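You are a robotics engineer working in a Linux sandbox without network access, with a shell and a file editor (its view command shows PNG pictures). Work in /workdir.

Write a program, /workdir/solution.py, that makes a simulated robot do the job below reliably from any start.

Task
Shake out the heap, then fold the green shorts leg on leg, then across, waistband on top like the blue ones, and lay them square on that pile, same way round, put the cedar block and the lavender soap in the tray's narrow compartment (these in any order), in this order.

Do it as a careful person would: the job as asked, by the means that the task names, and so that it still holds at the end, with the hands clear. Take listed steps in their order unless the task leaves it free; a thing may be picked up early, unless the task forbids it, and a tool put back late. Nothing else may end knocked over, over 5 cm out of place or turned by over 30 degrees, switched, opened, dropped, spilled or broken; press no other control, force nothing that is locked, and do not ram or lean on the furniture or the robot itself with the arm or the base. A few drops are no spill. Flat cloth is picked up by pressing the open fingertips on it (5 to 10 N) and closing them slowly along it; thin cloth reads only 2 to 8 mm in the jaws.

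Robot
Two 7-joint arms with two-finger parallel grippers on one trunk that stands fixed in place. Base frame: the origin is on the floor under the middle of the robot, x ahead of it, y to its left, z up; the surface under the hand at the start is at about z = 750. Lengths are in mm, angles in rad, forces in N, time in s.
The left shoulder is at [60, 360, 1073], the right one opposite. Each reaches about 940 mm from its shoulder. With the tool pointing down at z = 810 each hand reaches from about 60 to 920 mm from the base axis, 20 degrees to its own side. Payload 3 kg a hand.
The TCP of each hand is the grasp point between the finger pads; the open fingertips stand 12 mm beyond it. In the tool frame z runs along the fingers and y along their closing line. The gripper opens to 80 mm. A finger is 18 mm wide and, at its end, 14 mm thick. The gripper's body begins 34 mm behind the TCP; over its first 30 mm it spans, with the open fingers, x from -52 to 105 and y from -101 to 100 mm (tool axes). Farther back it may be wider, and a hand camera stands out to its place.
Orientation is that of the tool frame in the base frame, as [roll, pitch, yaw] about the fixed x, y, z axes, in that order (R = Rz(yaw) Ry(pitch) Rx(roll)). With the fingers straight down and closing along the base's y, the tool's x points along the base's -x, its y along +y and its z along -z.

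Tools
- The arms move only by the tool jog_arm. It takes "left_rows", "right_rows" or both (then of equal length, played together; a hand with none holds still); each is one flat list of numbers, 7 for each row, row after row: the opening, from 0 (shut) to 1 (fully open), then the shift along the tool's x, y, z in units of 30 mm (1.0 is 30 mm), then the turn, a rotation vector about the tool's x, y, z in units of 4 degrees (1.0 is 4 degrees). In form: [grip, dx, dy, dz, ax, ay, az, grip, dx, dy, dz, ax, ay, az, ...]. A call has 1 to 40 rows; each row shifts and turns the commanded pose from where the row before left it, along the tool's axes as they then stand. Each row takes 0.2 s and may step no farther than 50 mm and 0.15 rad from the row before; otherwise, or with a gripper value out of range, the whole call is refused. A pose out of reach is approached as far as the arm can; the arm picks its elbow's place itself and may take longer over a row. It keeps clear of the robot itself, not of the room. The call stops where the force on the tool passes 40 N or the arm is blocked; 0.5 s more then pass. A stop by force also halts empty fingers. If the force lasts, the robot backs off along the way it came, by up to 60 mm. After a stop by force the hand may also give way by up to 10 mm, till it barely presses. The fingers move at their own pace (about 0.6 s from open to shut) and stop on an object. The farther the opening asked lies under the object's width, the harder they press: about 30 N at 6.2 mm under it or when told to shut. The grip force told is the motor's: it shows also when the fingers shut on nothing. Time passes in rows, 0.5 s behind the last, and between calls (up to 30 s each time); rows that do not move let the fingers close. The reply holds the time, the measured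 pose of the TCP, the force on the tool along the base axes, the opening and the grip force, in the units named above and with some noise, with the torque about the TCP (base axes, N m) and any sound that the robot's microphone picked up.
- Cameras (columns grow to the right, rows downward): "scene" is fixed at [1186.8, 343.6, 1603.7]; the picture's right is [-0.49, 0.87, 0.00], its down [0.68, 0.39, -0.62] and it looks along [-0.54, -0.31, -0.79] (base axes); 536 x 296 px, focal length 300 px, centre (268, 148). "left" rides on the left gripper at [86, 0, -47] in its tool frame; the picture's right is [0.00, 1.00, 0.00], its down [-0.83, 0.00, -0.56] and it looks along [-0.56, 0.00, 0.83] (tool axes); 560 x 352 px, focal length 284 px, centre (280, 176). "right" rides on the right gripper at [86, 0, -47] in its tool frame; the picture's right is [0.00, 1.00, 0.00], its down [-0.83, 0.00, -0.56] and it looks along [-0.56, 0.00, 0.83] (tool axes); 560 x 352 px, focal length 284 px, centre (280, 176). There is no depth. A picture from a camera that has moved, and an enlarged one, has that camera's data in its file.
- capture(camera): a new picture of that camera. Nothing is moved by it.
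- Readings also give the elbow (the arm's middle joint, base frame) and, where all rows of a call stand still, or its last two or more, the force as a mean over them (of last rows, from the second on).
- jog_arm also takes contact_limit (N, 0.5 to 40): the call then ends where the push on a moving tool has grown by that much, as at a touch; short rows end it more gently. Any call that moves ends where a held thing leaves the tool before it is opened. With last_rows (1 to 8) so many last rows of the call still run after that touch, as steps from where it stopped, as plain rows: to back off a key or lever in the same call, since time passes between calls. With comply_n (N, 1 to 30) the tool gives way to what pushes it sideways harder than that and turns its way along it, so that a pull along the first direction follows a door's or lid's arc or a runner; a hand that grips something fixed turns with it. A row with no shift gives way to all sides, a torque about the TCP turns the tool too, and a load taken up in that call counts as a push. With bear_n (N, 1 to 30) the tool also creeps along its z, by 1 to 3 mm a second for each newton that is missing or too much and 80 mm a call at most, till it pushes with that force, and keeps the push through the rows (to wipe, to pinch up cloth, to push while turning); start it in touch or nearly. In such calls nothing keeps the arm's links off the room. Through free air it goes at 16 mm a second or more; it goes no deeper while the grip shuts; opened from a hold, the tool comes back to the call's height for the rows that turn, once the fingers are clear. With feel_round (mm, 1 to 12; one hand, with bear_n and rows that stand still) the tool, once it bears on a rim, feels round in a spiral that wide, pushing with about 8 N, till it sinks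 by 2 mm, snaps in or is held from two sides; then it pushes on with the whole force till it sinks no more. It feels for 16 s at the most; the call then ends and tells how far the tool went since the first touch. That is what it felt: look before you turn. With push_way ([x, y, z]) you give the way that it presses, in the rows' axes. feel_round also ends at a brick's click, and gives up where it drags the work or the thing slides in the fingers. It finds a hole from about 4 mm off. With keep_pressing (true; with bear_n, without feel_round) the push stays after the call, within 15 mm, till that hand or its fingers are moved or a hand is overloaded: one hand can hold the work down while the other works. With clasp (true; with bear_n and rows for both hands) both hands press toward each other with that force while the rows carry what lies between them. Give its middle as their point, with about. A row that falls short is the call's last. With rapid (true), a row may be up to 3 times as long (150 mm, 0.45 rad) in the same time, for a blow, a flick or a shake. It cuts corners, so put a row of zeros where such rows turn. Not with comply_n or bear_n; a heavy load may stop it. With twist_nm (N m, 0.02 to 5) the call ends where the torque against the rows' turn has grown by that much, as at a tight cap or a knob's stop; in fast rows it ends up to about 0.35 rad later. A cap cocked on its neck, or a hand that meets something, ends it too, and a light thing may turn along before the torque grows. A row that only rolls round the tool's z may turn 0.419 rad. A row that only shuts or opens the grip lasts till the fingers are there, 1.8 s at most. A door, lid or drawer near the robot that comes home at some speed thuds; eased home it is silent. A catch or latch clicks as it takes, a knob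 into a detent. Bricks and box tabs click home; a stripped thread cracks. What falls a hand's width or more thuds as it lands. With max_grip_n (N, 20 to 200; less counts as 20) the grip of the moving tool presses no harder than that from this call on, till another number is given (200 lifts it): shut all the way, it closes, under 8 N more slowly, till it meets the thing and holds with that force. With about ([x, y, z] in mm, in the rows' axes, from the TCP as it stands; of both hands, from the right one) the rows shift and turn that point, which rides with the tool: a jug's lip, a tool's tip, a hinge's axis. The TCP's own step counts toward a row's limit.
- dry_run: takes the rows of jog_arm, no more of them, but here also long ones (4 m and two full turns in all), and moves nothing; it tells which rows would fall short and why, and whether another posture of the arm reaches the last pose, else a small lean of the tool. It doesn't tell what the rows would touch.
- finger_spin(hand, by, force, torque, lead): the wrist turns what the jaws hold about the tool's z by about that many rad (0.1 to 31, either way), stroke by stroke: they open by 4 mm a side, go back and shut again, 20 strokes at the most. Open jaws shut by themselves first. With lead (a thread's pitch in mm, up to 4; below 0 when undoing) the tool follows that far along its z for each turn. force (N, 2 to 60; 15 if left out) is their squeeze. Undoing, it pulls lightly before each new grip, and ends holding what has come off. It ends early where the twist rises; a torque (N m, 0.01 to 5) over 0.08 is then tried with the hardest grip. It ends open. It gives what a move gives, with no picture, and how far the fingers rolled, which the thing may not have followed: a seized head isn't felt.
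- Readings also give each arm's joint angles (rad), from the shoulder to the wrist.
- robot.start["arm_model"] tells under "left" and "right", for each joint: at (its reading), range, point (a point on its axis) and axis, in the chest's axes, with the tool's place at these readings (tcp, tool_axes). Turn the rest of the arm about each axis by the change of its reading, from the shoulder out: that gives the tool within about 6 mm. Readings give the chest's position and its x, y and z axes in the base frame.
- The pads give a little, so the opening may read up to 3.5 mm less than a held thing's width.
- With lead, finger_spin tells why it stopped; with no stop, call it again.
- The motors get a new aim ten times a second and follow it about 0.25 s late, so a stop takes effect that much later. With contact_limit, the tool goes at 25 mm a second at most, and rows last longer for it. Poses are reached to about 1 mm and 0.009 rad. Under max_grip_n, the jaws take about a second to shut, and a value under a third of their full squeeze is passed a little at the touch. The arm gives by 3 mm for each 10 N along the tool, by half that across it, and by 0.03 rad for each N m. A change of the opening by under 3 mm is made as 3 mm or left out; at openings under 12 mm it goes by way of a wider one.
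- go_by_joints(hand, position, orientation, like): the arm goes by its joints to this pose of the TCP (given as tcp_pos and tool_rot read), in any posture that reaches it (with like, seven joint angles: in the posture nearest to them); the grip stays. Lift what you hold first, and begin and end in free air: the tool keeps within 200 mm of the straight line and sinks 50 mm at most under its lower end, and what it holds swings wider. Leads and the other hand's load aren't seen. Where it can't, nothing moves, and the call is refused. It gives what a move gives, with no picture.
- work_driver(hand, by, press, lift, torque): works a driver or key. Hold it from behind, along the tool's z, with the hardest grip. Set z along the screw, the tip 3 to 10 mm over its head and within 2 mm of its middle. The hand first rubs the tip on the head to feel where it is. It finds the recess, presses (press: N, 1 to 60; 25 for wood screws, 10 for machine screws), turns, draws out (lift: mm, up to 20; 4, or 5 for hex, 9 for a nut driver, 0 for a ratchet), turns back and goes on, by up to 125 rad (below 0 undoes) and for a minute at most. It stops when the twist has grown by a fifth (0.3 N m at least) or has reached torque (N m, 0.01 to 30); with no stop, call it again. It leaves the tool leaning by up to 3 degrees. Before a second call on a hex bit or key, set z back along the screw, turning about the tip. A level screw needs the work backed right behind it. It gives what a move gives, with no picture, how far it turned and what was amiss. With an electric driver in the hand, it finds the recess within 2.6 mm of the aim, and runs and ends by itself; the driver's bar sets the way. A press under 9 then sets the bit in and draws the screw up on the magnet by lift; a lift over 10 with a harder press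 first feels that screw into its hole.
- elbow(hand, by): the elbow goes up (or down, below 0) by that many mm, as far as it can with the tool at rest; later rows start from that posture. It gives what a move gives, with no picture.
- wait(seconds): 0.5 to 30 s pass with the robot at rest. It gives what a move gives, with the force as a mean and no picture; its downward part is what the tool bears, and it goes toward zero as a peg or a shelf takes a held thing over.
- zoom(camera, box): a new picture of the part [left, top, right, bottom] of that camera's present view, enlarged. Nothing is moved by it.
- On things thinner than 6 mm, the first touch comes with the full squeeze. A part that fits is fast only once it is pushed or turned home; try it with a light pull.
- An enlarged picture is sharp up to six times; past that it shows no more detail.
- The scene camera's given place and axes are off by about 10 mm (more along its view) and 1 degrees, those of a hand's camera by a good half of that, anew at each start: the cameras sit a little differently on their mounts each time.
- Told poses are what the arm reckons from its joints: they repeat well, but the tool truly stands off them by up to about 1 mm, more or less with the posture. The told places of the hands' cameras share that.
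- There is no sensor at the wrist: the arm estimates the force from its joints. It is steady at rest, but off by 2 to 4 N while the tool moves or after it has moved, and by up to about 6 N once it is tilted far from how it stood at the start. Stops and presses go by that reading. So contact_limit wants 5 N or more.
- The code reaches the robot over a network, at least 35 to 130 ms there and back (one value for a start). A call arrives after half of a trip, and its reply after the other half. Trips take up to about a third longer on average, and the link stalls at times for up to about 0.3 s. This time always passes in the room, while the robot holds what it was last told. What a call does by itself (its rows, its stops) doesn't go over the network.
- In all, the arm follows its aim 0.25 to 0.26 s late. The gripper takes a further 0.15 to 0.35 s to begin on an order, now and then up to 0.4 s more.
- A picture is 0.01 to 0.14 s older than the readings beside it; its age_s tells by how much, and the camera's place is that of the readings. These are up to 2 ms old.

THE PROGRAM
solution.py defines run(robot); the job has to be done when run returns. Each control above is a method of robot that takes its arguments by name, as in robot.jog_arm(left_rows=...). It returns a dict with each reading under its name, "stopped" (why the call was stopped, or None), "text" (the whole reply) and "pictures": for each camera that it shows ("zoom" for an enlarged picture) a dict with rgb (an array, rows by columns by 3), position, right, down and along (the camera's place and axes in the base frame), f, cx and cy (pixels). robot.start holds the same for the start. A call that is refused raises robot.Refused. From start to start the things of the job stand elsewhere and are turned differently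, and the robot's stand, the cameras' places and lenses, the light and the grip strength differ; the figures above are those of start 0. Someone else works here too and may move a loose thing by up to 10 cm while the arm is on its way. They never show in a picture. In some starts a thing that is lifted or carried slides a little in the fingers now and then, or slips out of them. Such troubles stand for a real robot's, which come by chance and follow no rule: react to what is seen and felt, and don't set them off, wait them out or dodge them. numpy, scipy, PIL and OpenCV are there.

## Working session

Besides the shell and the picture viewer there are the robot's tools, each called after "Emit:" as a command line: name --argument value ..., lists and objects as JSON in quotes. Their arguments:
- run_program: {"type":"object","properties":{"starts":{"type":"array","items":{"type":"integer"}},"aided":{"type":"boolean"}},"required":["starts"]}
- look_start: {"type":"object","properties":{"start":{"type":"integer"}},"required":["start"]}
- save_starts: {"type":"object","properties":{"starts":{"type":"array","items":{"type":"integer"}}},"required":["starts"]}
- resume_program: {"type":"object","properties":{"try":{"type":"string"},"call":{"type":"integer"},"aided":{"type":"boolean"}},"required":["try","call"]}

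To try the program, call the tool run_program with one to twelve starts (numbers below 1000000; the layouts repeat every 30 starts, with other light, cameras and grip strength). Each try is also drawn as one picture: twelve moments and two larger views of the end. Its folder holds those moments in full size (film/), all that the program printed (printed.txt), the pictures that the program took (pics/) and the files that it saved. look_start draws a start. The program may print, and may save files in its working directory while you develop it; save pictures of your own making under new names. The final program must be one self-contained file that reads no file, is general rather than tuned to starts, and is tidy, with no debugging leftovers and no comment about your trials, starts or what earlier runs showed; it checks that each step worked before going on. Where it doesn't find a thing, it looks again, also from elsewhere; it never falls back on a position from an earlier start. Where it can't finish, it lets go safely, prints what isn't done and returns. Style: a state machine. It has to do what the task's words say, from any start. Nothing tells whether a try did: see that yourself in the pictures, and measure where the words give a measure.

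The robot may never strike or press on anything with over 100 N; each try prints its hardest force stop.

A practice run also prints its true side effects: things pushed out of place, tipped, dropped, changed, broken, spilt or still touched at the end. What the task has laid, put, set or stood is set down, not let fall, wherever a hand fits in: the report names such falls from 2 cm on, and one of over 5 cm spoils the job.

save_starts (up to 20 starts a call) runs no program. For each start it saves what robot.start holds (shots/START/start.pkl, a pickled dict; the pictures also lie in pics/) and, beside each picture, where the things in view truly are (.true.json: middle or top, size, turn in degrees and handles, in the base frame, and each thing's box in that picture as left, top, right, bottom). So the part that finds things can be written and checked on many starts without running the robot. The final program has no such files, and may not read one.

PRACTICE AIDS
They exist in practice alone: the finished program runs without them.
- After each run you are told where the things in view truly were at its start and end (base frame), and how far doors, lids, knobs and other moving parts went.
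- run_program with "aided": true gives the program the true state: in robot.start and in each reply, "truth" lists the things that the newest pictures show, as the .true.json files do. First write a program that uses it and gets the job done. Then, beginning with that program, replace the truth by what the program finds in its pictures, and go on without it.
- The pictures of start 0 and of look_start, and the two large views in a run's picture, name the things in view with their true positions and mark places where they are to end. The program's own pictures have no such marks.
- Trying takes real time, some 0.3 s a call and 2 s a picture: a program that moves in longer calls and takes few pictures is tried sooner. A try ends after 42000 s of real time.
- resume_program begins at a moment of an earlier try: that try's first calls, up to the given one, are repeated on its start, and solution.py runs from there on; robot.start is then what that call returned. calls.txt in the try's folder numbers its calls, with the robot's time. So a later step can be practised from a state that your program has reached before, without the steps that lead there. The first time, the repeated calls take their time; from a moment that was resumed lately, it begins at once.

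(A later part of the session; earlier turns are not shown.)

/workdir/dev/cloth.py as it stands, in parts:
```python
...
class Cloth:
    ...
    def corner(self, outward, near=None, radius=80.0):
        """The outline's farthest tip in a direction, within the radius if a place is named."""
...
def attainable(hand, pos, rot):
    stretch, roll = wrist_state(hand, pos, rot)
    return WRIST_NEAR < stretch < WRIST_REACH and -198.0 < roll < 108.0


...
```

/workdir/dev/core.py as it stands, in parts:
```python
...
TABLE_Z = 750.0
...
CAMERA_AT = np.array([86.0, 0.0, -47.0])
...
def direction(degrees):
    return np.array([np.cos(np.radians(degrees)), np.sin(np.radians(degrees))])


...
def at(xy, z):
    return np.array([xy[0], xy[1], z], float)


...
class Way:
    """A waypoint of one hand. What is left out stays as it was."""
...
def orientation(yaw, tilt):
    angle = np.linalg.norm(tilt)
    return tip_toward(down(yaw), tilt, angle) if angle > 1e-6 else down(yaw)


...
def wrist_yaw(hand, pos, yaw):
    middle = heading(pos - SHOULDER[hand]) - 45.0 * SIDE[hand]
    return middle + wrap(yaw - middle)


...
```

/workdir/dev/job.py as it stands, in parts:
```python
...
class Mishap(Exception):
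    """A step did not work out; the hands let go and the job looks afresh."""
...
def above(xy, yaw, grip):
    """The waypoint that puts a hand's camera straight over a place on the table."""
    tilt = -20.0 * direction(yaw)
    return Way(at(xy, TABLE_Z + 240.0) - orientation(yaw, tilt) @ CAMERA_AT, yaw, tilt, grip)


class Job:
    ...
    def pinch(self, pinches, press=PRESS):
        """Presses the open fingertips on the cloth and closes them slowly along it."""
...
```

```bash
cd /workdir; cat dev/job.py
```

```text
# ---------------------------------------------------------------- the job

SURVEY = [{"left": ([600, 300, 1200], [600, 0, 750], -90), "right": ([600, -520, 1150], [600, -280, 750], 90)},
          {"left": ([720, 130, 1180], [560, 20, 750], -180), "right": ([740, -330, 1150], [580, -330, 750], 180)},
          {"left": ([380, 190, 1330], [600, 190, 750], 0), "right": ([470, -340, 1200], [580, -340, 750], 0)}]
OVERVIEW = SURVEY[-1]
SIDE_VIEW = ([480, -400, 950], [480, 0, 950], 90)
TAIL_VIEW = ([520, -230, 1130], [520, 60, 750], 90)
BITE = 30.0                # how far inside a corner the fingers pinch
PRESS = 7.0
FOLD_AT = 264.0            # from the waist to the cross fold
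FOLD_BITE = 8.0
SWING = [(-76, 307), (41, 318), (157, 328), (146, 230), (143, 117), (92, 93), (61, 69), (31, 46), (0, 24)]
BLOCK_SPOTS = {"cedar block": -45.0, "lavender soap": 75.0}


class Mishap(Exception):
    """A step did not work out; the hands let go and the job looks afresh."""


def view(hand, eye, target, yaw):
    pos, rot = camera_pose(np.array(eye, float), target, yaw)
    own, tilt = yaw_and_tilt(hand, pos, rot)
    return Way(pos, yaw + wrap(own - yaw), tilt, 1.0)


def above(xy, yaw, grip):
    """The waypoint that puts a hand's camera straight over a place on the table."""
    tilt = -20.0 * direction(yaw)
    return Way(at(xy, TABLE_Z + 240.0) - orientation(yaw, tilt) @ CAMERA_AT, yaw, tilt, grip)


class Job:
    """A state machine: each state is a method that returns the next one."""

    def __init__(self, robot):
        self.arms = Arms(robot)
        self.mount = {hand: np.zeros(6) for hand in HANDS}
        self.near = self.left = self.tray = self.pile = None
        self.blocks = {}
        self.cloth = self.frame = self.pair = self.held = None
        self.span = self.length = 0.0
        self.shakes = 0
        self.tried = []
        self.loose = list(BLOCKS)

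    def run(self, state):
        while state:
            try:
                state = state()
            except Mishap as mishap:
                note("mishap", mishap)
                state = self.let_go

    # ------------------------------------------------------------ means

    def see(self, hand):
        return remounted(self.arms.picture(hand), self.mount[hand])

    def go(self, ways, **options):
        if not self.arms.move(ways, **options):
            raise Mishap("a move was stopped")

    def travel(self, ways):
        """Takes empty hands up from the work and then to their places."""
        routes = {}
        for hand, way in ways.items():
            pos = self.arms.aim[hand][0]
            routes[hand] = [Way(at(pos, max(pos[2], TABLE_Z + 150.0))), way]
        if all(np.allclose(route[0].pos, self.arms.aim[h][0]) for h, route in routes.items()):
            routes = {h: route[1:] for h, route in routes.items()}
        return self.arms.move(routes, step=100.0)

    def overview(self):
        ways = {hand: view(hand, *OVERVIEW[hand]) for hand in HANDS}
        self.travel(ways)

    def see_cloth(self, from_far):
        """The shorts on the table. Raised parts show truest from straight above them."""
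        middle = np.mean(self.lane())
        far = ([self.near + 400.0, middle, 1330.0], [self.near + 205.0, middle, TABLE_Z], -180.0)
        self.travel({"left": view("left", *(far if from_far else OVERVIEW["left"])),
                     "right": view("right", *OVERVIEW["right"])})
        return find_cloth(self.see("left"), self.table_map())

    def obstacles(self):
        heap = Box(self.pile.world(-FOLDED / 2), self.pile.yaw, [*FOLDED, PILE_Z + 4.0 - TABLE_Z])
        return [self.tray, heap, *self.blocks.values()]

    def lane(self):
        """The right and left bounds of the free part of the table."""
        return max(box.corners()[:, 1].max() for box in self.obstacles()), self.left

    def table_map(self):
        return Map(self.near - 60.0, self.near + 720.0, self.tray.origin[1] - 150.0, self.left + 80.0, 2.0)

    def holds(self, hand):
        return self.arms.grip[hand] == 0.0 and self.arms.gap(hand) > 0.8

    def check_hold(self, *hands):
        if not all(self.holds(hand) for hand in hands):
            raise Mishap("the cloth is not in the fingers")

    def pinch_corner(self, hand, corner, later=0.0):
        xy = corner.tip + BITE * corner.inward
        if xy[0] < self.near + 22.0 or xy[1] > self.left - 22.0:
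            return None
        pinch = plan_pinch(hand, xy, heading(corner.inward) + 90.0, self.obstacles(), later)
        if pinch:
            pinch.corner, pinch.later = corner, later
        return pinch

    def aim(self, pinches):
        """Looks at each corner from straight above, where its height doesn't shift it."""
        self.travel({hand: above(pinch.corner.tip, pinch.yaw, pinch.opening / 80.0) for hand, pinch in pinches.items()})
        better = {}
        for hand, pinch in pinches.items():
            x, y = pinch.corner.tip
            cloth = find_cloth(self.see(hand), Map(x - 130, x + 130, y - 130, y + 130, 1.5), 1500.0)
            corner = cloth and cloth.corner(-pinch.corner.inward, pinch.corner.tip, 60.0)
            if corner is None or np.linalg.norm(corner.tip - pinch.corner.tip) > 62.0:
                raise Mishap("the corner is no longer there")
            note("aim", hand, pinch.corner.tip, corner.tip, corner.inward)
            corner.inward = unit(corner.inward + pinch.corner.inward)
            better[hand] = self.pinch_corner(hand, corner, pinch.later) or pinch
        return better

    def pinch(self, pinches, press=PRESS):
        """Presses the open fingertips on the cloth and closes them slowly along it."""
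        arms = self.arms
        if not self.travel({h: Way(p.pos + 100.0 * UP, p.yaw, p.tilt, p.opening / 80.0) for h, p in pinches.items()}):
            raise Mishap("a hand did not get over the cloth")
        self.go({h: [Way(p.pos + 40.0 * UP), Way(p.pos - 12.0 * p.rot[:, 2])] for h, p in pinches.items()}, step=30.0)
        arms.play({h: [(*arms.aim[h], g) for g in p.opening / 80.0 * np.array([1, 1, 1, 0.75, 0.5, 0.25, 0])]
                   for h, p in pinches.items()}, bear_n=press)
        if arms.last["stopped"]:
            arms.play({h: [(*arms.aim[h], 0.0)] * 2 for h in pinches})
        self.check_hold(*pinches)

    def release(self, hands, opening=36.0):
        self.arms.move({hand: Way(grip=opening / 80.0) for hand in hands})

    def shake(self, hands, stroke, times):
        arms = self.arms
        arms.play({h: [(arms.aim[h][0] + stroke * k, arms.aim[h][1], 0.0) for k in (1, 1, 0, 0) * times]
                   for h in hands}, rapid=True)
        self.check_hold(*hands)

    # ------------------------------------------------------------ states

    def survey(self):
        """Trues up the hand cameras and finds the table, the tray, the pile and the blocks."""
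        views = [(h, self.arms.robot.start["pictures"][h]) for h in HANDS if h in self.arms.robot.start["pictures"]]
        for poses in SURVEY:
            self.travel({hand: view(hand, *poses[hand]) for hand in HANDS})
            views += [(hand, self.arms.picture(hand)) for hand in HANDS]
        self.mount = mount_errors(views)
        pics = [remounted(pic, self.mount[hand]) for hand, pic in views]
        self.near, self.left = find_table(pics[-2])
        self.tray = find_tray(pics[-1], self.near)
        self.pile = find_pile(pics[-1], self.tray)
        for pic in pics:
            self.note_blocks(pic)
        return self.look

    def note_blocks(self, pic):
        grid = Map(self.near + 10.0, self.near + 640.0, -700.0, 300.0, 1.5)
        allowed = self.tray.distance(grid.xy) > 3.0
        for name in BLOCKS:
            block = find_block(pic, name, grid, allowed)
            if block:
                self.blocks[name] = block

    def look(self):
        """Sees how the shorts lie and picks the step that takes them furthest."""
        held, self.held = self.held, None
        cloth = self.cloth = self.see_cloth(held is not None)
        if cloth is None:
            return None
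        if cloth.area < 0.4 * FLAT.area:
            return self.lift_heap
        match, frame = cloth.fit(FLAT)
        note("flat", match, frame.origin, frame.yaw, cloth.area)
        if match < 12.0 and abs(frame.yaw) < 12.0 and held == "waist":
            self.frame = frame
            return self.fold_legs
        other, straddled = cloth.fit(STRADDLED)
        note("straddled", other, straddled.origin, straddled.yaw)
        if min(match, other) < 26.0:
            frame = frame if match < other else straddled
            corners = [cloth.waist_corner(frame, side) for side in (1, -1)]
            if self.choose_pair(corners, 2 * WAIST - 2.0 * BITE, "waist"):
                return self.take_pair
        if isinstance(held, list):
            tips = cloth.tips()
            pairs = [(a, b) for i, a in enumerate(tips) for b in tips[:i]
                     if max(min(np.linalg.norm(c.tip - xy) for xy in held) for c in (a, b)) > 150.0]
            for a, b in sorted(pairs, key=lambda pair: -np.linalg.norm(pair[0].tip - pair[1].tip))[:3]:
                distance = np.linalg.norm(a.tip - b.tip)
                if distance > 400.0 and self.choose_pair([a, b], distance - 2.0 * BITE, "tips"):
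                    return self.take_pair
        return self.lift_heap

    def choose_pair(self, corners, span, kind):
        """Shares two corners out to the hands, if both can be pinched."""
        corners = sorted(corners, key=lambda c: -c.tip[1] - 0.2 * c.tip[0])
        for order in (corners, corners[::-1]):
            across = heading(order[1].tip - order[0].tip)
            if abs(wrap(across + 90.0)) > 115.0:
                continue
            pinches, turns = {}, {}
            for hand, corner, toward in zip(HANDS, order, (across, across + 180.0)):
                turns[hand] = wrap(-90.0 - across) - 45.0 * SIDE[hand] - wrap(heading(corner.inward) - toward)
                pinches[hand] = self.pinch_corner(hand, corner, turns[hand])
            if all(pinches.values()):
                self.pair, self.span, self.kind = pinches, span, kind
                return True
        return False

    def lift_heap(self):
        """Takes the heap by one of its tips."""
        tips = self.cloth.tips() + [self.cloth.corner(direction(a)) for a in (90, 45, 0, 135, -45, 180, -90)]
        tips.sort(key=lambda c: sum(np.linalg.norm(c.tip - old) < 30.0 for old in self.tried))
        for corner in tips:
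            pinch = self.pinch_corner("left", corner)
            if pinch:
                self.tried.append(corner.tip)
                self.pinch({"left": pinch})
                self.shakes = 0
                return self.shake_out
        return None

    def shake_out(self):
        """Shakes the shorts from the left hand and trails them out, their lowest tip last."""
        arms = self.arms
        right, left = self.lane()
        top = np.array([self.near + 150.0, right + 110.0, 1460.0])
        self.go({"left": [Way(arms.aim["left"][0] + 120.0 * UP), Way(top, -90.0, UPRIGHT)],
                 "right": [Way(), view("right", *SIDE_VIEW)]}, step=75.0)
        self.shake(["left"], -90.0 * UP, 2)
        self.shakes += 1
        self.length = hanging_length(self.see("right"), arms.pos("left")) or 600.0
        note("length", self.length)
        low = at(top, min(TABLE_Z + self.length + 25.0, top[2]))
        end = np.array([top[0] + 70.0, left - 140.0, low[2] - 190.0])
        self.go({"left": [Way(low), Way(end)], "right": [Way(), view("right", *TAIL_VIEW)]})
        self.check_hold("left")
        if self.length > 600.0 or self.shakes > 2 or self.shakes > 1 and self.length > 530.0:
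            return self.take_tail
        return self.change_hold

    def tail(self):
        cloth = find_cloth(self.see("right"), self.table_map())
        if cloth is None:
            raise Mishap("the shorts are not in view")
        return cloth.corner([-0.15, -1.0])

    def change_hold(self):
        """Lays the shorts down and takes them by the tip that hung lowest."""
        self.go({"left": Way([self.near + 420.0, self.left - 170.0, TABLE_Z + 70.0])}, step=70.0)
        self.release(["left"], 60.0)
        pinch = self.pinch_corner("left", self.tail())
        if pinch is None:
            return self.look
        self.travel({"left": Way(at(self.arms.aim["left"][0], TABLE_Z + 220.0)), "right": view("right", *SIDE_VIEW)})
        self.pinch({"left": pinch})
        return self.shake_out

    def take_tail(self):
        pinch = self.pinch_corner("right", self.tail(), 45.0)
        if pinch is None:
            raise Mishap("the lowest tip is out of reach")
        self.pinch({"right": pinch})
        self.span, self.kind = 0.86 * self.length, "tips"
        self.yaws = {"left": -135.0, "right": pinch.yaw + 45.0}
        return self.spread

    def take_pair(self):
        pinches = self.aim(self.pair)
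        self.yaws = {hand: pinch.yaw + pinch.later for hand, pinch in pinches.items()}
        self.pinch(pinches)
        return self.spread

    def spread(self):
        """Shakes the shorts out between both hands and draws them onto the table over its edge."""
        arms = self.arms
        right, left = self.lane()
        half = min(self.span, 530.0, left - right - 70.0) / 2
        middle = min(max(self.tray.corners()[:, 1].max() + 320.0, right + 45.0 + half), left - 25.0 - half)

        def both(*points):
            return {h: [Way([self.near + x, middle + half * SIDE[h], TABLE_Z + z], self.yaws[h], UPRIGHT)
                        for x, z in points] for h in HANDS}

        ways = both((190.0, 590.0))
        self.go({h: [Way(arms.aim[h][0] + 90.0 * UP)] + ways[h] for h in HANDS}, step=60.0, hold=2)
        self.check_hold(*HANDS)
        self.shake(HANDS, np.array([-100.0, 0.0, 0.0]), 2)
        self.go(both((-60.0, 580.0)), step=35.0, hold=3)
        self.check_hold(*HANDS)
        self.go(both((-55.0, 170.0), (80.0, 60.0), (440.0, 55.0), (468.0, 26.0)))
        self.check_hold(*HANDS)
        self.held = "waist" if self.kind == "waist" else [arms.pos(h)[:2] for h in HANDS]
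        self.release(HANDS)
        return self.look

    def let_go(self):
        """Sets down whatever cloth is still held, in the free middle of the table."""
        arms = self.arms
        holding = [hand for hand in HANDS if self.holds(hand)]
        empty = [hand for hand in HANDS if hand not in holding]
        if empty:
            self.release(empty, 60.0)
            self.travel({hand: Way([520.0, 430.0 * SIDE[hand], 1150.0], -90.0 * SIDE[hand], UPRIGHT) for hand in empty})
        if holding:
            middle = np.array([self.near + 230.0, np.mean(self.lane())])
            middle -= np.mean([arms.pos(hand)[:2] for hand in holding], 0)
            if min(arms.pos(hand)[2] for hand in holding) > TABLE_Z + 32.0:
                arms.move({h: [Way(at(arms.pos(h), 1400.0)), Way(at(arms.pos(h)[:2] + middle, 1400.0), tilt=UPRIGHT),
                               Way(at(arms.pos(h)[:2] + middle, TABLE_Z + 80.0))] for h in holding}, step=60.0)
            self.release(holding, 60.0)
        return self.look

    def fold_legs(self):
        """Lays the left leg on the right one, by its waist corner and its hem corner."""
        cloth, frame = self.cloth, self.frame
        corners = {"left": [cloth.waist_corner(frame, side) for side in (1, -1)],
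                   "right": [cloth.hem_corner(frame, side) for side in (1, -1)]}
        turns = {h: wrap(heading(to.inward) - heading(start.inward)) for h, (start, to) in corners.items()}
        pinches = {h: self.pinch_corner(h, corners[h][0], turns[h]) for h in HANDS}
        note("legs", {h: (p.xy, p.yaw, p.tilt) if p else None for h, p in pinches.items()}, turns)
        pinches.update(self.aim({"left": pinches["left"]}))
        self.pinch(pinches)
        ways = {}
        for hand, pinch in pinches.items():
            goal = corners[hand][1].tip + BITE * corners[hand][1].inward
            rise = 0.3 * np.linalg.norm(goal - pinch.xy)
            ways[hand] = [Way(at(pinch.xy + (goal - pinch.xy) * (1 - np.cos(a)) / 2, TABLE_Z + 28.0 + rise * np.sin(a)),
                              pinch.yaw + turns[hand] * a / np.pi, pinch.tilt * max(1 - a, 0.0))
                          for a in np.linspace(0.0, np.pi, 15)]
        self.go(ways)
        self.check_hold(*HANDS)
        self.release(HANDS)
        return self.check_legs

    def check_legs(self):
        self.cloth = self.see_cloth(True)
        match, self.frame = self.cloth.fit(LEG_ON_LEG)
        note("leg on leg", match, self.frame.origin, self.frame.yaw, self.cloth.area)
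        return self.fold_across if match < 22.0 else self.look

    def fold_across(self):
        """Picks the shorts up along the line of the cross fold, so that both halves hang down."""
        frame, local = self.frame, self.frame.local(self.cloth.outline)
        waist = np.median(local[(local[:, 0] > -90.0) & (abs(local[:, 1] + WAIST / 2) < 60.0), 0])
        line = waist - FOLD_AT
        band = local[abs(local[:, 0] - line - 8.0) < 14.0, 1]
        edges = {"left": np.median(band[band > -100.0]), "right": np.median(band[band < -100.0])}
        closing, inset, press = self.variant
        pinches = {h: plan_pinch(h, frame.world([line, edges[h] - inset * SIDE[h]]), frame.yaw + closing * SIDE[h],
                                 self.obstacles(), leeway=0.0, facing=frame.yaw - 90.0 * SIDE[h]) for h in HANDS}
        note("across", waist, edges, {h: (p.xy, p.yaw, p.tilt) if p else None for h, p in pinches.items()})
        self.see_pile()
        self.pinch(pinches, press)
        self.yaws = {h: pinches[h].yaw - frame.yaw + self.pile.yaw for h in HANDS}
        self.across = {h: edges[h] - inset * SIDE[h] - edges["left"] for h in HANDS}
        self.go({h: [Way(pinches[h].pos + 100.0 * UP), Way(at(pinches[h].xy, PILE_Z + SWING[0][1]))] for h in HANDS}, hold=3)
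        self.check_hold(*HANDS)
        return self.lay_on_pile

    def see_pile(self):
        pic = self.see("right")
        tray = find_tray(pic, self.near)
        pile = tray and find_pile(pic, tray)
        if pile:
            self.tray, self.pile = tray, pile

    def lay_on_pile(self):
        """Swings the hanging halves out over the pile and lays them down, the fold last."""
        arms = self.arms

        def place(hand, ahead, height):
            return at(self.pile.world([ahead - FOLD_AT + FOLD_BITE, self.across[hand]]), PILE_Z + height)

        tilts = {"left": tilt_toward(place("left", 150.0, 0.0) - SHOULDER["left"], 30.0), "right": np.array([20.0, 0.0])}
        self.go({h: Way(place(h, *SWING[0]), self.yaws[h], tilts[h]) for h in HANDS}, step=30.0, hold=8)
        self.check_hold(*HANDS)
        snap(self, "hang")
        arms.play({h: [(place(h, *step), within_reach(h, place(h, *step), orientation(self.yaws[h], tilts[h])), 0.0)
                       for step in SWING[1:]] for h in HANDS}, rapid=True)
        snap(self, "laid")
        self.release(HANDS, 30.0)
        self.go({h: Way(arms.aim[h][0] + at(self.pile.axes[0] * -45.0, 35.0)) for h in HANDS}, step=20.0)
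        return self.check_pile

    def check_pile(self):
        self.overview()
        x, y = self.tray.origin
        cloth = find_cloth(self.see("right"), Map(x - 260, x + 260, y - 320, y + 320, 1.5), z=PILE_Z + 15.0)
        local = self.pile.local(cloth.outline)
        note("packet", local.min(0), local.max(0), cloth.area)
        for box in ([140, 20, 420, 196], [140, 120, 420, 296]):
            self.arms.zoom("right", box)
        return self.stow

    def find_loose(self, name):
        """Looks for a block from several places till it is seen."""
        grid = Map(self.near + 10.0, self.near + 640.0, -700.0, 300.0, 1.5)
        allowed = self.tray.distance(grid.xy) > 3.0
        for eye in ([380.0, 120.0, 1080.0], [330.0, 300.0, 1150.0], [330.0, -60.0, 1150.0]):
            eye = np.array([self.near + eye[0], self.tray.origin[1] + eye[1], eye[2]])
            self.travel({"right": view("right", eye, at(eye[:2] + [0.0, 60.0], TABLE_Z), 90.0)})
            pic = self.see("right")
            self.note_blocks(pic)
            block = find_block(pic, name, grid, allowed)
            if block:
                return block
        return None

    def stow(self):
        """Takes the next block and sets it down in the narrow compartment."""
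        arms = self.arms
        if not self.loose:
            return self.finish
        name = self.loose[0]
        block = self.find_loose(name)
        spot = Frame(self.tray.world([BLOCK_SPOTS[name], NARROW_AT]), self.tray.yaw)
        stack = Box(self.pile.world(-FOLDED / 2), self.pile.yaw, [*FOLDED + 20.0, PILE_Z + 34.0 - TABLE_Z])
        others = [self.tray, stack] + [box for other, box in self.blocks.items() if other != name]
        for _ in range(3):
            carry = plan_carry(block, spot, others, [stack])
            note("carry", name, block.origin, block.yaw, carry.__dict__)
            self.travel({"right": above(block.origin, carry.take.yaw, carry.take.grip)})
            x, y = block.origin
            grid = Map(x - 160, x + 160, y - 160, y + 160, 1.0)
            seen = find_block(self.see("right"), name, grid, self.tray.distance(grid.xy) > 1.0)
            note("seen", seen and (seen.origin, seen.yaw))
            moved = np.linalg.norm(seen.origin - block.origin)
            block = seen
            if moved < 8.0:
                break
        carry = plan_carry(block, spot, others, [stack])
        take, put = carry.take, carry.put
        self.go({"right": [Way(take.pos + 80.0 * UP, take.yaw, take.tilt, take.grip), Way(take.pos + 30.0 * UP)]}, step=35.0)
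        self.go({"right": Way(take.pos)}, step=5.0, contact_limit=8.0)
        arms.move({"right": Way(grip=0.0)}, hold=1)
        self.go({"right": [Way(take.pos + 120.0 * UP), Way(put.pos + 120.0 * UP, put.yaw, put.tilt), Way(put.pos + 30.0 * UP)]})
        snap(self, "over")
        arms.move({"right": Way(put.pos - 3.0 * UP)}, step=4.0, contact_limit=6.0)
        arms.move({"right": Way(grip=take.grip)})
        self.go({"right": Way(put.pos + 100.0 * UP)}, step=35.0)
        self.see("right")
        self.loose.pop(0)
        self.blocks.pop(name)
        return self.stow

    def finish(self):
        self.overview()
        self.see("right")
        return None
```

```bash
cd /workdir; cat dev/mock.py dev/dbg.py dev/dbg2.py dev/e8.py dev/e8m.py dev/b.sh dev/l.sh dev/v2.py dev/v5.py dev/show.py; ls; ls runs 2>/dev/null
```

```text
import sys,pickle,numpy as np,cv2,json,os,importlib.util
from scipy.spatial.transform import Rotation as Rot
class Refused(Exception): pass
class Mock:
    Refused=Refused
    def __init__(s,start=1,render=None):
        s.start=pickle.load(open(f'/workdir/shots/{start}/start.pkl','rb')); s.m=s.start['arm_model']
        s.truth=json.load(open(f'/workdir/shots/{start}/pics/000_scene.true.json'))['things']; s.start['truth']=s.truth
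        s.q={h:np.array(s.m[h]['at']) for h in s.m}; s.clock=0; s.g={h:80. for h in s.m}; s.poly=None; s.no=start
        s.cmd={h:s.fk(h,s.q[h])[:2] for h in s.m}; s.n=0
    def fk(s,h,q):
        m=s.m[h]; R=np.eye(3); t=np.zeros(3); ax=[];pt=[]
        for i in range(7):
            a=np.array(m['axis'][i]); p=np.array(m['point'][i]); ax.append(R@a); pt.append(R@p+t)
            Q=Rot.from_rotvec(a/np.linalg.norm(a)*(q[i]-m['at'][i])).as_matrix(); t=t+R@(p-Q@p); R=R@Q
        p=R@np.array(m['tcp'])+t; T=Rot.from_matrix(R@np.array(m['tool_axes']).T).as_matrix()
        J=np.array([np.r_[np.cross(a,p-b),a*300] for a,b in zip(ax,pt)]).T
        return p+[0,0,1073],T,J,pt
    def ik(s,h,p,R):
        q=s.q[h].copy(); lo,hi=np.array(s.m[h]['range']).T; lo=lo.copy(); lo[3]=0.55
        for it in range(25):
            P,T,J,_=s.fk(h,q); e=np.r_[p-P,Rot.from_matrix(R@T.T).as_rotvec()*300]
            if it>2 and np.abs(e).max()<.2: break
            Ji=J.T@np.linalg.inv(J@J.T+100*np.eye(6)); n=np.zeros(7); n[2]=-.05*q[2]*(it<3)
            q=np.clip(q+np.clip(Ji@e+(np.eye(7)-Ji@J)@n,-.2,.2),lo,hi)
        s.q[h]=q; return np.linalg.norm(e[:3]),np.linalg.norm(e[3:])/300
    def reply(s):
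        r={'stopped':None,'text':'','pictures':{},'clock':s.clock,'truth':s.truth}
        for h in s.m:
            p,R=s.fk(h,s.q[h])[:2]
            r.update({h+'_tcp_pos':p.tolist(),h+'_tool_rot':Rot.from_matrix(R).as_euler('xyz').tolist(),h+'_finger_gap':round(max(s.g[h],4),1),h+'_force':[0,0,0],h+'_gripper_force':0,h+'_joint angles':s.q[h].tolist()})
        return r
    def jog_arm(s,left_rows=None,right_rows=None,**k):
        s.n+=1; rows={h:np.array(r).reshape(-1,7) for h,r in (('left',left_rows),('right',right_rows)) if r is not None}
        n={len(r) for r in rows.values()}; assert len(n)==1; n=n.pop(); assert 1<=n<=40
        lim=3 if k.get('rapid') else 1; worst={}; near=1e9
        for i in range(n):
            for h,r in rows.items():
                g,d,w=r[i,0],r[i,1:4]*30,r[i,4:]*np.radians(4)
                assert 0<=g<=1 and np.linalg.norm(d)<=50*lim and np.linalg.norm(w)<=.15*lim,(h,i,g,d,w)
                p,R=s.cmd[h]; s.cmd[h]=(p+R@d,R@Rot.from_rotvec(w).as_matrix()); s.g[h]=g*80 if g>0 else s.shut()
                e=s.ik(h,*s.cmd[h])
                if e[0]>3 or e[1]>.03: worst[h]=(i,n,np.round(e,2),s.cmd[h][0].round(),s.q[h].round(2))
            near=min(near,s.clearance())
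        if worst: print('call',s.n,'SHORT',worst)
        if near<15: print('call',s.n,'NEAR',round(near),[s.cmd[h][0].round() for h in s.m])
        for h in worst: s.cmd[h]=s.fk(h,s.q[h])[:2]
        s.clock+=n*.2+.6; return s.reply()
    def shut(s): return 4.
    def clearance(s):
        B={}
        for h in s.m:
            p,R,_,pt=s.fk(h,s.q[h]); pt=[x+[0,0,1073] for x in pt]
            b=[(pt[3]+(pt[4]-pt[3])*t,60) for t in np.linspace(0,1,6)]+[(p-R[:,2]*z,50) for z in (130,170,210,260)]+[(p+R@[0,y,-65],33) for y in (-70,-35,0,35,70)]+[(p+R@[80,0,-55],28),(p,10)]
            B[h]=(np.array([x[0] for x in b]),np.array([x[1] for x in b]))
        return (np.linalg.norm(B['left'][0][:,None]-B['right'][0][None],axis=2)-B['left'][1][:,None]-B['right'][1][None]).min()
    def wait(s,seconds): s.n+=1; s.clock+=seconds; return s.reply()
    def cam(s,c):
        if c=='scene': return dict(s.start['pictures']['scene'])
        p,R=s.fk(c,s.q[c])[:2]
        return dict(position=p+R@[86,0,-47],right=R@[0,1,0],down=R@[-.8268,0,-.5625],along=R@[-.5625,0,.8268],f=283.5,cx=280.,cy=176.,rgb=np.zeros((352,560,3),np.uint8))
    def draw(s,pic):
        im=np.full(pic['rgb'].shape,(90,50,25),np.uint8); T={}
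        for t in s.truth[::-1]: T[t['name']]=t
        def fill(P,z,c):
            P=np.c_[np.array(P,float)[:,:2],np.broadcast_to(z,len(P))]
            P=np.vstack([np.linspace(a,b,30) for a,b in zip(P,np.roll(P,-1,0))])-pic['position']; d=P@pic['along']; P=P[d>25]; d=d[d>25]
            if len(d)>2: cv2.fillPoly(im,[np.clip(np.c_[pic['cx']+pic['f']*(P@pic['right'])/d-.5,pic['cy']+pic['f']*(P@pic['down'])/d-.5]*16,-3e5,3e5).astype(np.int32)],c,cv2.LINE_AA,4)
        def rect(t,size=None,off=(0,0)):
            a=np.radians(t['yaw']); R=np.array([[np.cos(a),np.sin(a)],[-np.sin(a),np.cos(a)]])
            return np.array(t['centre'][:2])+(np.array([[1,1],[-1,1],[-1,-1],[1,-1]])*np.array(size or t['size'][:2])/2+off)@R
        dx=50*(s.no==23); fill([[340+dx,502-dx],[340+dx,-800],[1100,-800],[1100,502-dx]],750,(150,148,143))
        fill(rect(T['pine linen tray']),774,(225,195,130))
        fill(rect(max([t for t in s.truth if 'blue' in t['name']],key=lambda t:t['centre'][2]),(285,265),(-14,0)),786,(60,65,95))
        for n,c in(('cedar block',(205,130,85)),('lavender soap',(185,150,195))):
            for z in np.linspace(750,T[n]['foot_top_z'][1],8): fill(rect(T[n]),z,c)
        P=s.poly() if s.poly else None
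        if P is not None: fill(P[0],P[1],(70,100,70))
        pic['rgb']=im; return pic
    def capture(s,camera):
        s.n+=1; r=s.reply(); r['pictures']={camera:s.draw(s.cam(camera))}; return r
    def zoom(s,camera,box):
        s.n+=1; p=s.cam(camera); H,W=p['rgb'].shape[:2]; k=min(W/(box[2]-box[0]),H/(box[3]-box[1]))
        p['cx']=W/2+(p['cx']-(box[0]+box[2])/2)*k; p['cy']=H/2+(p['cy']-(box[1]+box[3])/2)*k; p['f']*=k
        r=s.reply(); r['pictures']={'zoom':s.draw(p)}; return r
def load_solution():
    os.makedirs('/tmp/mock',exist_ok=True); os.chdir('/tmp/mock')
    sp=importlib.util.spec_from_file_location('solution','/workdir/solution.py'); m=importlib.util.module_from_spec(sp); sp.loader.exec_module(m); return m
if __name__=='__main__':
    m=load_solution()
    for st in sys.argv[1:]:
        r=Mock(int(st))
        if hasattr(m,'mock_setup'): m.mock_setup(r)
        m.run(r); print('clock',r.clock,'calls',r.n)

import time as _time, pickle as _pickle
_T0=_time.time(); _LOG=open('log.txt','w'); _DATA=[]
def dlog(*a):
    print(*a,file=_LOG,flush=True)
_call=Arms.call
def _logged(self,name,**k):
    r=_call(self,name,**k)
    self.n=getattr(self,'n',0)+1
    extra=[l for l in r['text'].split('\n') if not l.startswith(('left_','right_','chest','clock','left joints','right joints','pictures'))]
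    t=truth(r) or {}
    if name in('capture','zoom'):
        for c,p in r['pictures'].items():
            _pickle.dump({'pic':p,'cam':k['camera'],'truth':r.get('truth'),'tcp':{h:(self.pos(h),self.rot(h),self.gap(h)) for h in HANDS},'tag':getattr(self,'tag','')},open(f'p{self.n:03d}.pkl','wb'))
        dlog(f"[{self.n}] {name} {k['camera']} {getattr(self,'tag','')}")
    else:
        f=lambda v:' '.join(f'{x:.0f}' for x in v)
        dlog(f"[{self.n} {r.get('clock',0):.1f}s {_time.time()-_T0:.0f}r] {getattr(self,'tag','')} "+' '.join(f"{h[0].upper()}({f(self.pos(h))}) g{self.gap(h)} f({f(self.force(h))})" for h in HANDS),'|',' / '.join(f(c) for c in t.get('own_corners',[])+[t.get('neck',[])]),t.get('lies_open',''),t.get('top_z',''),' '.join(extra)[:400])
    return r
Arms.call=_logged
def truth(r,name='green shorts'):
    for x in r.get('truth') or []:
        if x['name']==name: return x
def variant(robot,n):
    return int(abs(robot.start['left_tcp_pos'][0]*10+robot.start['right_tcp_pos'][1]*30))%n

def note(*a):
    with np.printoptions(precision=1,suppress=True):
        dlog('  #',*[round(x,3) if isinstance(x,float) else x for x in a])
def _run(self,state,stop=lambda job,name:False):
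    self.count={}
    while state:
        name=state.__name__; self.arms.tag=name; self.count[name]=self.count.get(name,0)+1
        if stop(self,name): return
        if self.arms.last.get('clock',0)>LIMIT and name=='look': dlog('TIME'); return
        try: state=state()
        except Mishap as m:
            note('MISHAP',m); state=self.let_go
LIMIT=1e9
Job.run=_run
_survey=Job.survey
def survey(self):
    r=_survey(self)
    room=dict(mount={h:self.mount[h].round(3).tolist() for h in HANDS},near=float(self.near),left=float(self.left),tray=[*self.tray.origin.round(1).tolist(),round(self.tray.yaw,2)],pile=[*self.pile.origin.round(1).tolist(),round(self.pile.yaw,2)],blocks={n:[*b.origin.round(1).tolist(),round(b.yaw,1)] for n,b in self.blocks.items()})
    dlog('ROOM',room); _pickle.dump(room,open('room.pkl','wb'))
    return r
Job.survey=survey
def furnish(job,room):
    job.mount={h:np.array(v) for h,v in room['mount'].items()}; job.near=room['near']; job.left=room['left']
    job.tray=Box(room['tray'][:2],room['tray'][2],TRAY); job.pile=Frame(room['pile'][:2],room['pile'][2])
    job.blocks={n:Box(b[:2],b[2],BLOCKS[n][1]) for n,b in room['blocks'].items()}
    _pickle.dump(room,open('room.pkl','wb'))
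def snap(job,tag):
    old=getattr(job.arms,'tag',''); job.arms.tag=tag; job.arms.zoom('scene',[110,20,380,200]); job.arms.tag=old
Way.__repr__=lambda w:f'Way({np.round(w.pos)},{w.yaw:.0f},{np.round(w.tilt)},{w.grip})'

ROOM={'mount': {'left': [-4.222, 6.077, 3.256, 0.151, -0.128, -0.633], 'right': [-0.873, 3.627, -2.099, -0.472, -0.211, -0.958]}, 'near': 340.0, 'left': 504.0, 'tray': [556.2, -355.8, 0.0], 'pile': [689.4, -244.0, -0.67], 'blocks': {'cedar block': [777.4, -203.8, 69.0]}}
def run(robot):
    job=Job(robot); furnish(job,ROOM); A=job.arms; A.tag='look'
    job.variant=(0.,18.,8.)
    job.cloth=job.see_cloth(True); m,job.frame=job.cloth.fit(FLAT)
    job.run(job.fold_legs,lambda j,n: n in('look','let_go'))

JOB=[]
def mock_setup(r):
    r.start['pictures']={}
    def poly():
        j=JOB[0]; t=j.arms.tag
        if j.tray is None: return None
        f=Frame([j.near+480,j.tray.corners()[:,1].max()+320],0)
        if t in('look','fold_legs'): return f.world(FLAT.corners),755
        if t in('check_legs',): return f.world(LEG_ON_LEG.corners),755
        if t in('check_pile',): return j.pile.world([[0,0],[0,-190],[-265,-270],[-265,0]]),800
    r.poly=poly
def run(robot):
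    job=Job(robot); JOB[:]=[job]; A=job.arms; A.tag='survey'; job.survey(); A.tag='look'
    job.variant=(0.,18.,8.); job.held='waist'
    job.run(job.look,lambda j,n: n in('let_go','take_pair'))
#!/bin/bash
cd /workdir; dev/mk.sh dev/core.py dev/vis.py dev/cal.py dev/cloth.py dev/job.py dev/dbg.py dev/dbg2.py "$@"
#!/bin/bash
grep -v 'capture\|zoom' /workdir/runs/$1/log.txt | sed 's/; the commanded pose.*//' | cut -c1-${2:-210}
import sys
exec(open('/workdir/dev/show.py').read())
run=sys.argv[1]; tag=sys.argv[2] if len(sys.argv)>2 else ''
ims=[draw(d) for d in pics(run,tag)]
ims=[cv2.resize(i,(640,int(640*i.shape[0]/i.shape[1])),interpolation=cv2.INTER_CUBIC) for i in ims]
tile(ims,'/workdir/dev/v.png',3)
import sys
exec(open('/workdir/dev/show.py').read()); exec(open('/workdir/dev/cal.py').read()); exec(open('/workdir/dev/cloth.py').read())
def room(run):
    try: return pickle.load(open(f'/workdir/runs/{run}/room.pkl','rb'))
    except Exception: return None
def cal(run,d):
    r=room(run)
    if r and d['cam'] in HANDS: d['pic']=remounted(d['pic'],np.array(r['mount'][d['cam']]))
    return d
def top(run,d,G=Map(290,930,-200,540,2),fit=True):
    d=cal(run,d); im=draw(d,G); px=lambda p:((p-G.origin)/G.cell)[...,::-1].round().astype(np.int32)
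    c=find_cloth(d['pic'],G)
    if c and fit and c.area>8e4:
        fs=[(*c.fit(s),s) for s in (FLAT,STRADDLED,LEG_ON_LEG)]; m,f,s=min(fs,key=lambda x:x[0])
        if m<30: cv2.polylines(im,[px(f.world(s.corners))],True,(0,0,255),1)
        cv2.putText(im,' '.join('%.0f'%x[0] for x in fs)+' a%.0f'%(c.area/1e3),(3,im.shape[0]-5),0,.42,(0,0,0),1)
    return im
if __name__=='__main__':
    ims=[]
    for run in sys.argv[1:]:
        ims+=[top(run,d) for d in pics(run,'','left') if d['tag'] in('look','check_legs')]
    tile(ims,'/workdir/dev/v.png',5)
import sys,pickle,glob,os;sys.path.insert(0,'/workdir/dev')
from tile import tile
exec(open('/workdir/dev/core.py').read()); exec(open('/workdir/dev/vis.py').read())
def pics(run,tag='',cam=None):
    out=[]
    for f in sorted(glob.glob(f'/workdir/runs/{run}/p[0-9]*.pkl')):
        d=pickle.load(open(f,'rb')); d['name']=run.split('start')[-1]+':'+os.path.basename(f)[1:4]+' '+d['tag']
        if d['tag'].startswith(tag) and (cam is None or d['cam']==cam): out.append(d)
    return out
def runs(n): return sorted([os.path.basename(r) for r in glob.glob(f'/workdir/runs/{n:03d}_start*')],key=lambda s:int(s.split('start')[1].split('_')[0]))
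def shorts(d):
    for x in d['truth'] or []:
        if x['name']=='green shorts': return x
def draw(d,G=None,z=755,mask=False,marks=True):
    p=d['pic']; im=(G.view(p,p['rgb'],z) if G else p['rgb'])[...,::-1].copy()
    if mask and G:
        m=cloth_mask(G,p,z); cv2.drawContours(im,cv2.findContours(m.astype('u1'),cv2.RETR_LIST,cv2.CHAIN_APPROX_NONE)[0],-1,(0,0,255),1)
    t=shorts(d)
    if t and marks:
        for n,c in zip('HHWWN',t['own_corners']+[t['neck']]):
            uv=project(p,c)
            if G: uv=((unproject(p,uv,z)[:2]-G.origin)/G.cell)[::-1]
            if np.abs(uv).max()>1e4: continue
            u,v=uv.round().astype(int); cv2.circle(im,(u,v),2,(255,0,255),-1); cv2.putText(im,n,(u+3,v-3),0,.4,(255,255,0),1)
    cv2.putText(im,d['name']+(f" {t['lies_open']}" if t else ''),(3,12),0,.42,(0,255,255),1)
    return im
__pycache__
dev
pics
runs
shots
solution.py
start0
002_start1
004_start0
005_start0
005_start1
005_start2
005_start3
006_start0
006_start1
006_start11
006_start12
006_start14
006_start16
006_start2
006_start3
006_start4
006_start6
006_start7
006_start9
007_start1
008_start0
008_start10
008_start11
008_start13
008_start17
008_start2
008_start23
008_start26
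008_start29
008_start3
008_start5
008_start8
009_start1
010_start1
```

View /workdir/start0/pics/000_scene.png

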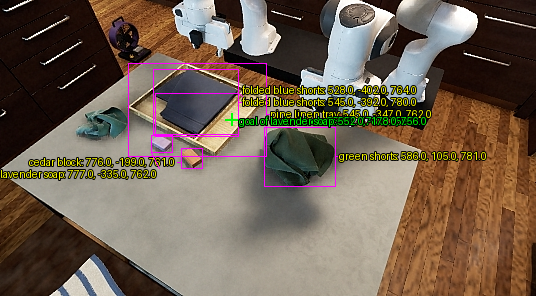

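```bash
cd /workdir; dev/b.sh dev/e8m.py; python3 dev/mock.py 1; cut -c1-220 /tmp/mock/log.txt; cat > /tmp/a.py <<'E'
import pickle,glob,cv2,numpy as np
fs=sorted(glob.glob('/tmp/mock/p*.pkl'))
ims=[pickle.load(open(f,'rb'))['pic']['rgb'][...,::-1] for f in fs[-2:]]
cv2.imwrite('/workdir/dev/v.png',np.hstack(ims))
E
python3 /tmp/a.py
```

```text
clock 12.600000000000001 calls 13
[1 1.8s 0r] survey L(600 215 1152) g80.0 f(0 0 0) R(600 -437 1098) g80.0 f(0 0 0) | 530 158 751 / 550 50 751 / 561 39 783 / 470 115 752 / 610 37 807 0.22 854.0 
[2] capture left survey
[3] capture right survey
[4 3.6s 0r] survey L(649 110 1116) g80.0 f(0 0 0) R(666 -330 1086) g80.0 f(0 0 0) | 530 158 751 / 550 50 751 / 561 39 783 / 470 115 752 / 610 37 807 0.22 854.0 
[5] capture left survey
[6] capture right survey
[7 6.4s 0r] survey L(453 190 1264) g80.0 f(0 0 0) R(534 -340 1126) g80.0 f(0 0 0) | 530 158 751 / 550 50 751 / 561 39 783 / 470 115 752 / 610 37 807 0.22 854.0 
[8] capture left survey
[9] capture right survey
ROOM {'mount': {'left': [-1.145, -0.987, 0.723, -0.094, 0.096, -0.068], 'right': [0.142, 0.674, 0.279, 0.135, -0.013, -0.065]}, 'near': 340.0, 'left': 504.0, 'tray': [555.5, -355.0, 0.0], 'pile': [686.5, -244.0, 0.0], 'b
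[10 9.2s 2r] look L(670 185 1262) g80.0 f(0 0 0) R(534 -340 1126) g80.0 f(0 0 0) | 530 158 751 / 550 50 751 / 561 39 783 / 470 115 752 / 610 37 807 0.22 854.0 
[11] capture left look
  # flat 1.381 [819.4 185.2] -0.019 219712.0
  # legs {'left': (array([797.1, 359.6]), np.float64(41.63339265486858), array([0., 0.])), 'right': (array([378.8, 441. ]), np.float64(236.04075503133936), array([19.6, 29. ]))} {'left': -84.08135422683256, 'right': 88.1
[12 12.6s 2r] fold_legs L(868 423 917) g76.0 f(0 0 0) R(534 -340 1126) g80.0 f(0 0 0) | 530 158 751 / 550 50 751 / 561 39 783 / 470 115 752 / 610 37 807 0.22 854.0 
[13] capture left fold_legs
  # MISHAP the corner is no longer there
```

View /workdir/dev/v.png

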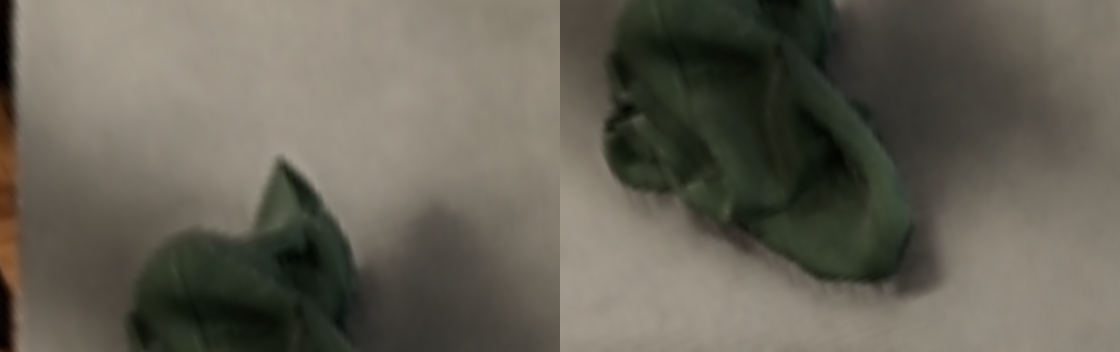

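```bash
cd /workdir; rm /tmp/mock/*.pkl; python3 dev/mock.py 1; python3 /tmp/a.py
```

```text
clock 12.600000000000001 calls 13
```

View /workdir/dev/v.png

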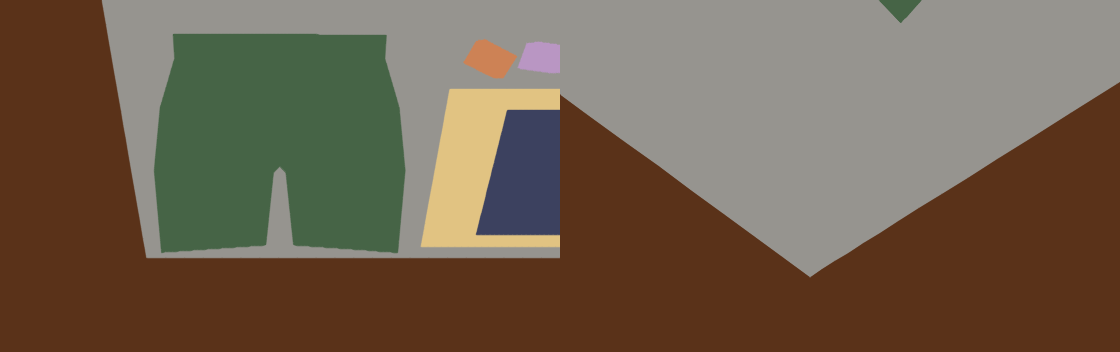

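```bash
cd /workdir; python3 - <<'E'
s=open('dev/job.py').read()
old=s[s.index('def above('):s.index('class Job:')]
new='''def above(hand, xy, yaw, grip):
    """The waypoint that puts a hand's camera straight over a place, as near that yaw as the arm allows."""
    for off in sorted(range(-180, 180, 15), key=abs):
        for lean in (20.0, 5.0):
            tilt = -lean * direction(yaw + off)
            rot = orientation(yaw + off, tilt)
            pos = at(xy, TABLE_Z + 240.0) - rot @ CAMERA_AT
            if attainable(hand, pos, rot) and abs(wrist_yaw(hand, pos, yaw + off) - yaw - off) < 1.0:
                return Way(pos, yaw + off, tilt, grip)
    raise Mishap("a place is out of reach")


'''
s=s.replace(old,new).replace('above(pinch.corner.tip','above(hand, pinch.corner.tip').replace('above(block.origin','above("right", block.origin')
open('dev/job.py','w').write(s)
E
dev/b.sh dev/e8m.py; python3 dev/mock.py 1; cut -c1-250 /tmp/mock/log.txt | sed 's/| 530 158.*//' | grep -v capture; python3 dev/mock.py 23
```

```text
call 17 SHORT {'right': (24, 25, array([0.1 , 0.34]), array([379., -71., 778.]), array([-0.74,  1.22,  1.26,  2.46, -1.58,  1.11, -3.65]))}
call 17 NEAR -58 [array([797.,  12., 778.]), array([379., -71., 778.])]
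clock 25.6 calls 17
[1 1.8s 0r] survey L(600 215 1152) g80.0 f(0 0 0) R(600 -437 1098) g80.0 f(0 0 0) 
[4 3.6s 0r] survey L(649 110 1116) g80.0 f(0 0 0) R(666 -330 1086) g80.0 f(0 0 0) 
[7 6.4s 0r] survey L(453 190 1264) g80.0 f(0 0 0) R(534 -340 1126) g80.0 f(0 0 0) 
ROOM {'mount': {'left': [-1.145, -0.987, 0.723, -0.094, 0.096, -0.068], 'right': [0.142, 0.674, 0.279, 0.135, -0.013, -0.065]}, 'near': 340.0, 'left': 504.0, 'tray': [555.5, -355.0, 0.0], 'pile': [686.5, -244.0, 0.0], 'blocks': {'cedar block': [776.9
[10 9.2s 2r] look L(670 185 1262) g80.0 f(0 0 0) R(534 -340 1126) g80.0 f(0 0 0) 
  # flat 1.381 [819.4 185.2] -0.019 219712.0
  # legs {'left': (array([797.1, 359.6]), np.float64(41.63339265486858), array([0., 0.])), 'right': (array([378.8, 441. ]), np.float64(236.04075503133936), array([19.6, 29. ]))} {'left': -84.08135422683256, 'right': 88.16890394690154}
[12 13.0s 2r] fold_legs L(824 461 936) g76.0 f(0 0 0) R(534 -340 1126) g80.0 f(0 0 0) 
  # aim left [819.5 379.5] [820.2 377.9] [-1.  -0.1]
[14 16.6s 2r] fold_legs L(793 367 862) g76.0 f(0 0 0) R(376 436 866) g76.0 f(0 0 0) 
[15 18.0s 2r] fold_legs L(793 366 774) g76.0 f(0 0 0) R(372 430 776) g76.0 f(0 0 0) 
[16 20.0s 2r] fold_legs L(793 366 774) g4.0 f(0 0 0) R(372 430 776) g4.0 f(0 0 0) 
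[17 25.6s 2r] fold_legs L(797 12 778) g4.0 f(0 0 0) R(379 -71 778) g4.0 f(0 0 0) 
  # MISHAP a move was stopped
call 14 NEAR -29 [array([844., 311., 863.]), array([421., 390., 865.])]
call 17 SHORT {'right': (21, 27, array([0.04, 0.1 ]), array([427., -63., 874.]), array([-0.16,  0.2 ,  0.81,  2.49, -0.29,  0.53, -3.65]))}
call 17 NEAR -84 [array([846., -36., 778.]), array([ 427., -119.,  778.])]Traceback (most recent call last):
  File "/workdir/dev/mock.py", line 94, in <module>
    m.run(r); print('clock',r.clock,'calls',r.n)
    ~~~~~^^^
  File "/workdir/solution.py", line 1234, in run
    job.run(job.look,lambda j,n: n in('let_go','take_pair'))
    ~~~~~~~^^^^^^^^^^^^^^^^^^^^^^^^^^^^^^^^^^^^^^^^^^^^^^^^^
  File "/workdir/solution.py", line 1199, in _run
    try: state=state()
               ~~~~~^^
  File "/workdir/solution.py", line 1091, in lay_on_pile
    snap(self, "hang")
    ~~~~^^^^^^^^^^^^^^
  File "/workdir/solution.py", line 1217, in snap
    old=getattr(job.arms,'tag',''); job.arms.tag=tag; job.arms.zoom('scene',[110,20,380,200]); job.arms.tag=old
                                                      ~~~~~~~~~~~~~^^^^^^^^^^^^^^^^^^^^^^^^^^
  File "/workdir/solution.py", line 185, in zoom
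    return self.call("zoom", camera=camera, box=[int(v) for v in box])["pictures"]["zoom"]
           ~~~~~~~~~^^^^^^^^^^^^^^^^^^^^^^^^^^^^^^^^^^^^^^^^^^^^^^^^^^
  File "/workdir/solution.py", line 1171, in _logged
    r=_call(self,name,**k)
  File "/workdir/solution.py", line 176, in call
    reply = getattr(self.robot, name)(**arguments)
  File "/workdir/dev/mock.py", line 83, in zoom
    s.n+=1; p=s.cam(camera); H,W=p['rgb'].shape[:2]; k=min(W/(box[2]-box[0]),H/(box[3]-box[1]))
              ~~~~~^^^^^^^^
  File "/workdir/dev/mock.py", line 59, in cam
    if c=='scene': return dict(s.start['pictures']['scene'])
                               ~~~~~~~~~~~~~~~~~~~^^^^^^^^^
KeyError: 'scene'
```

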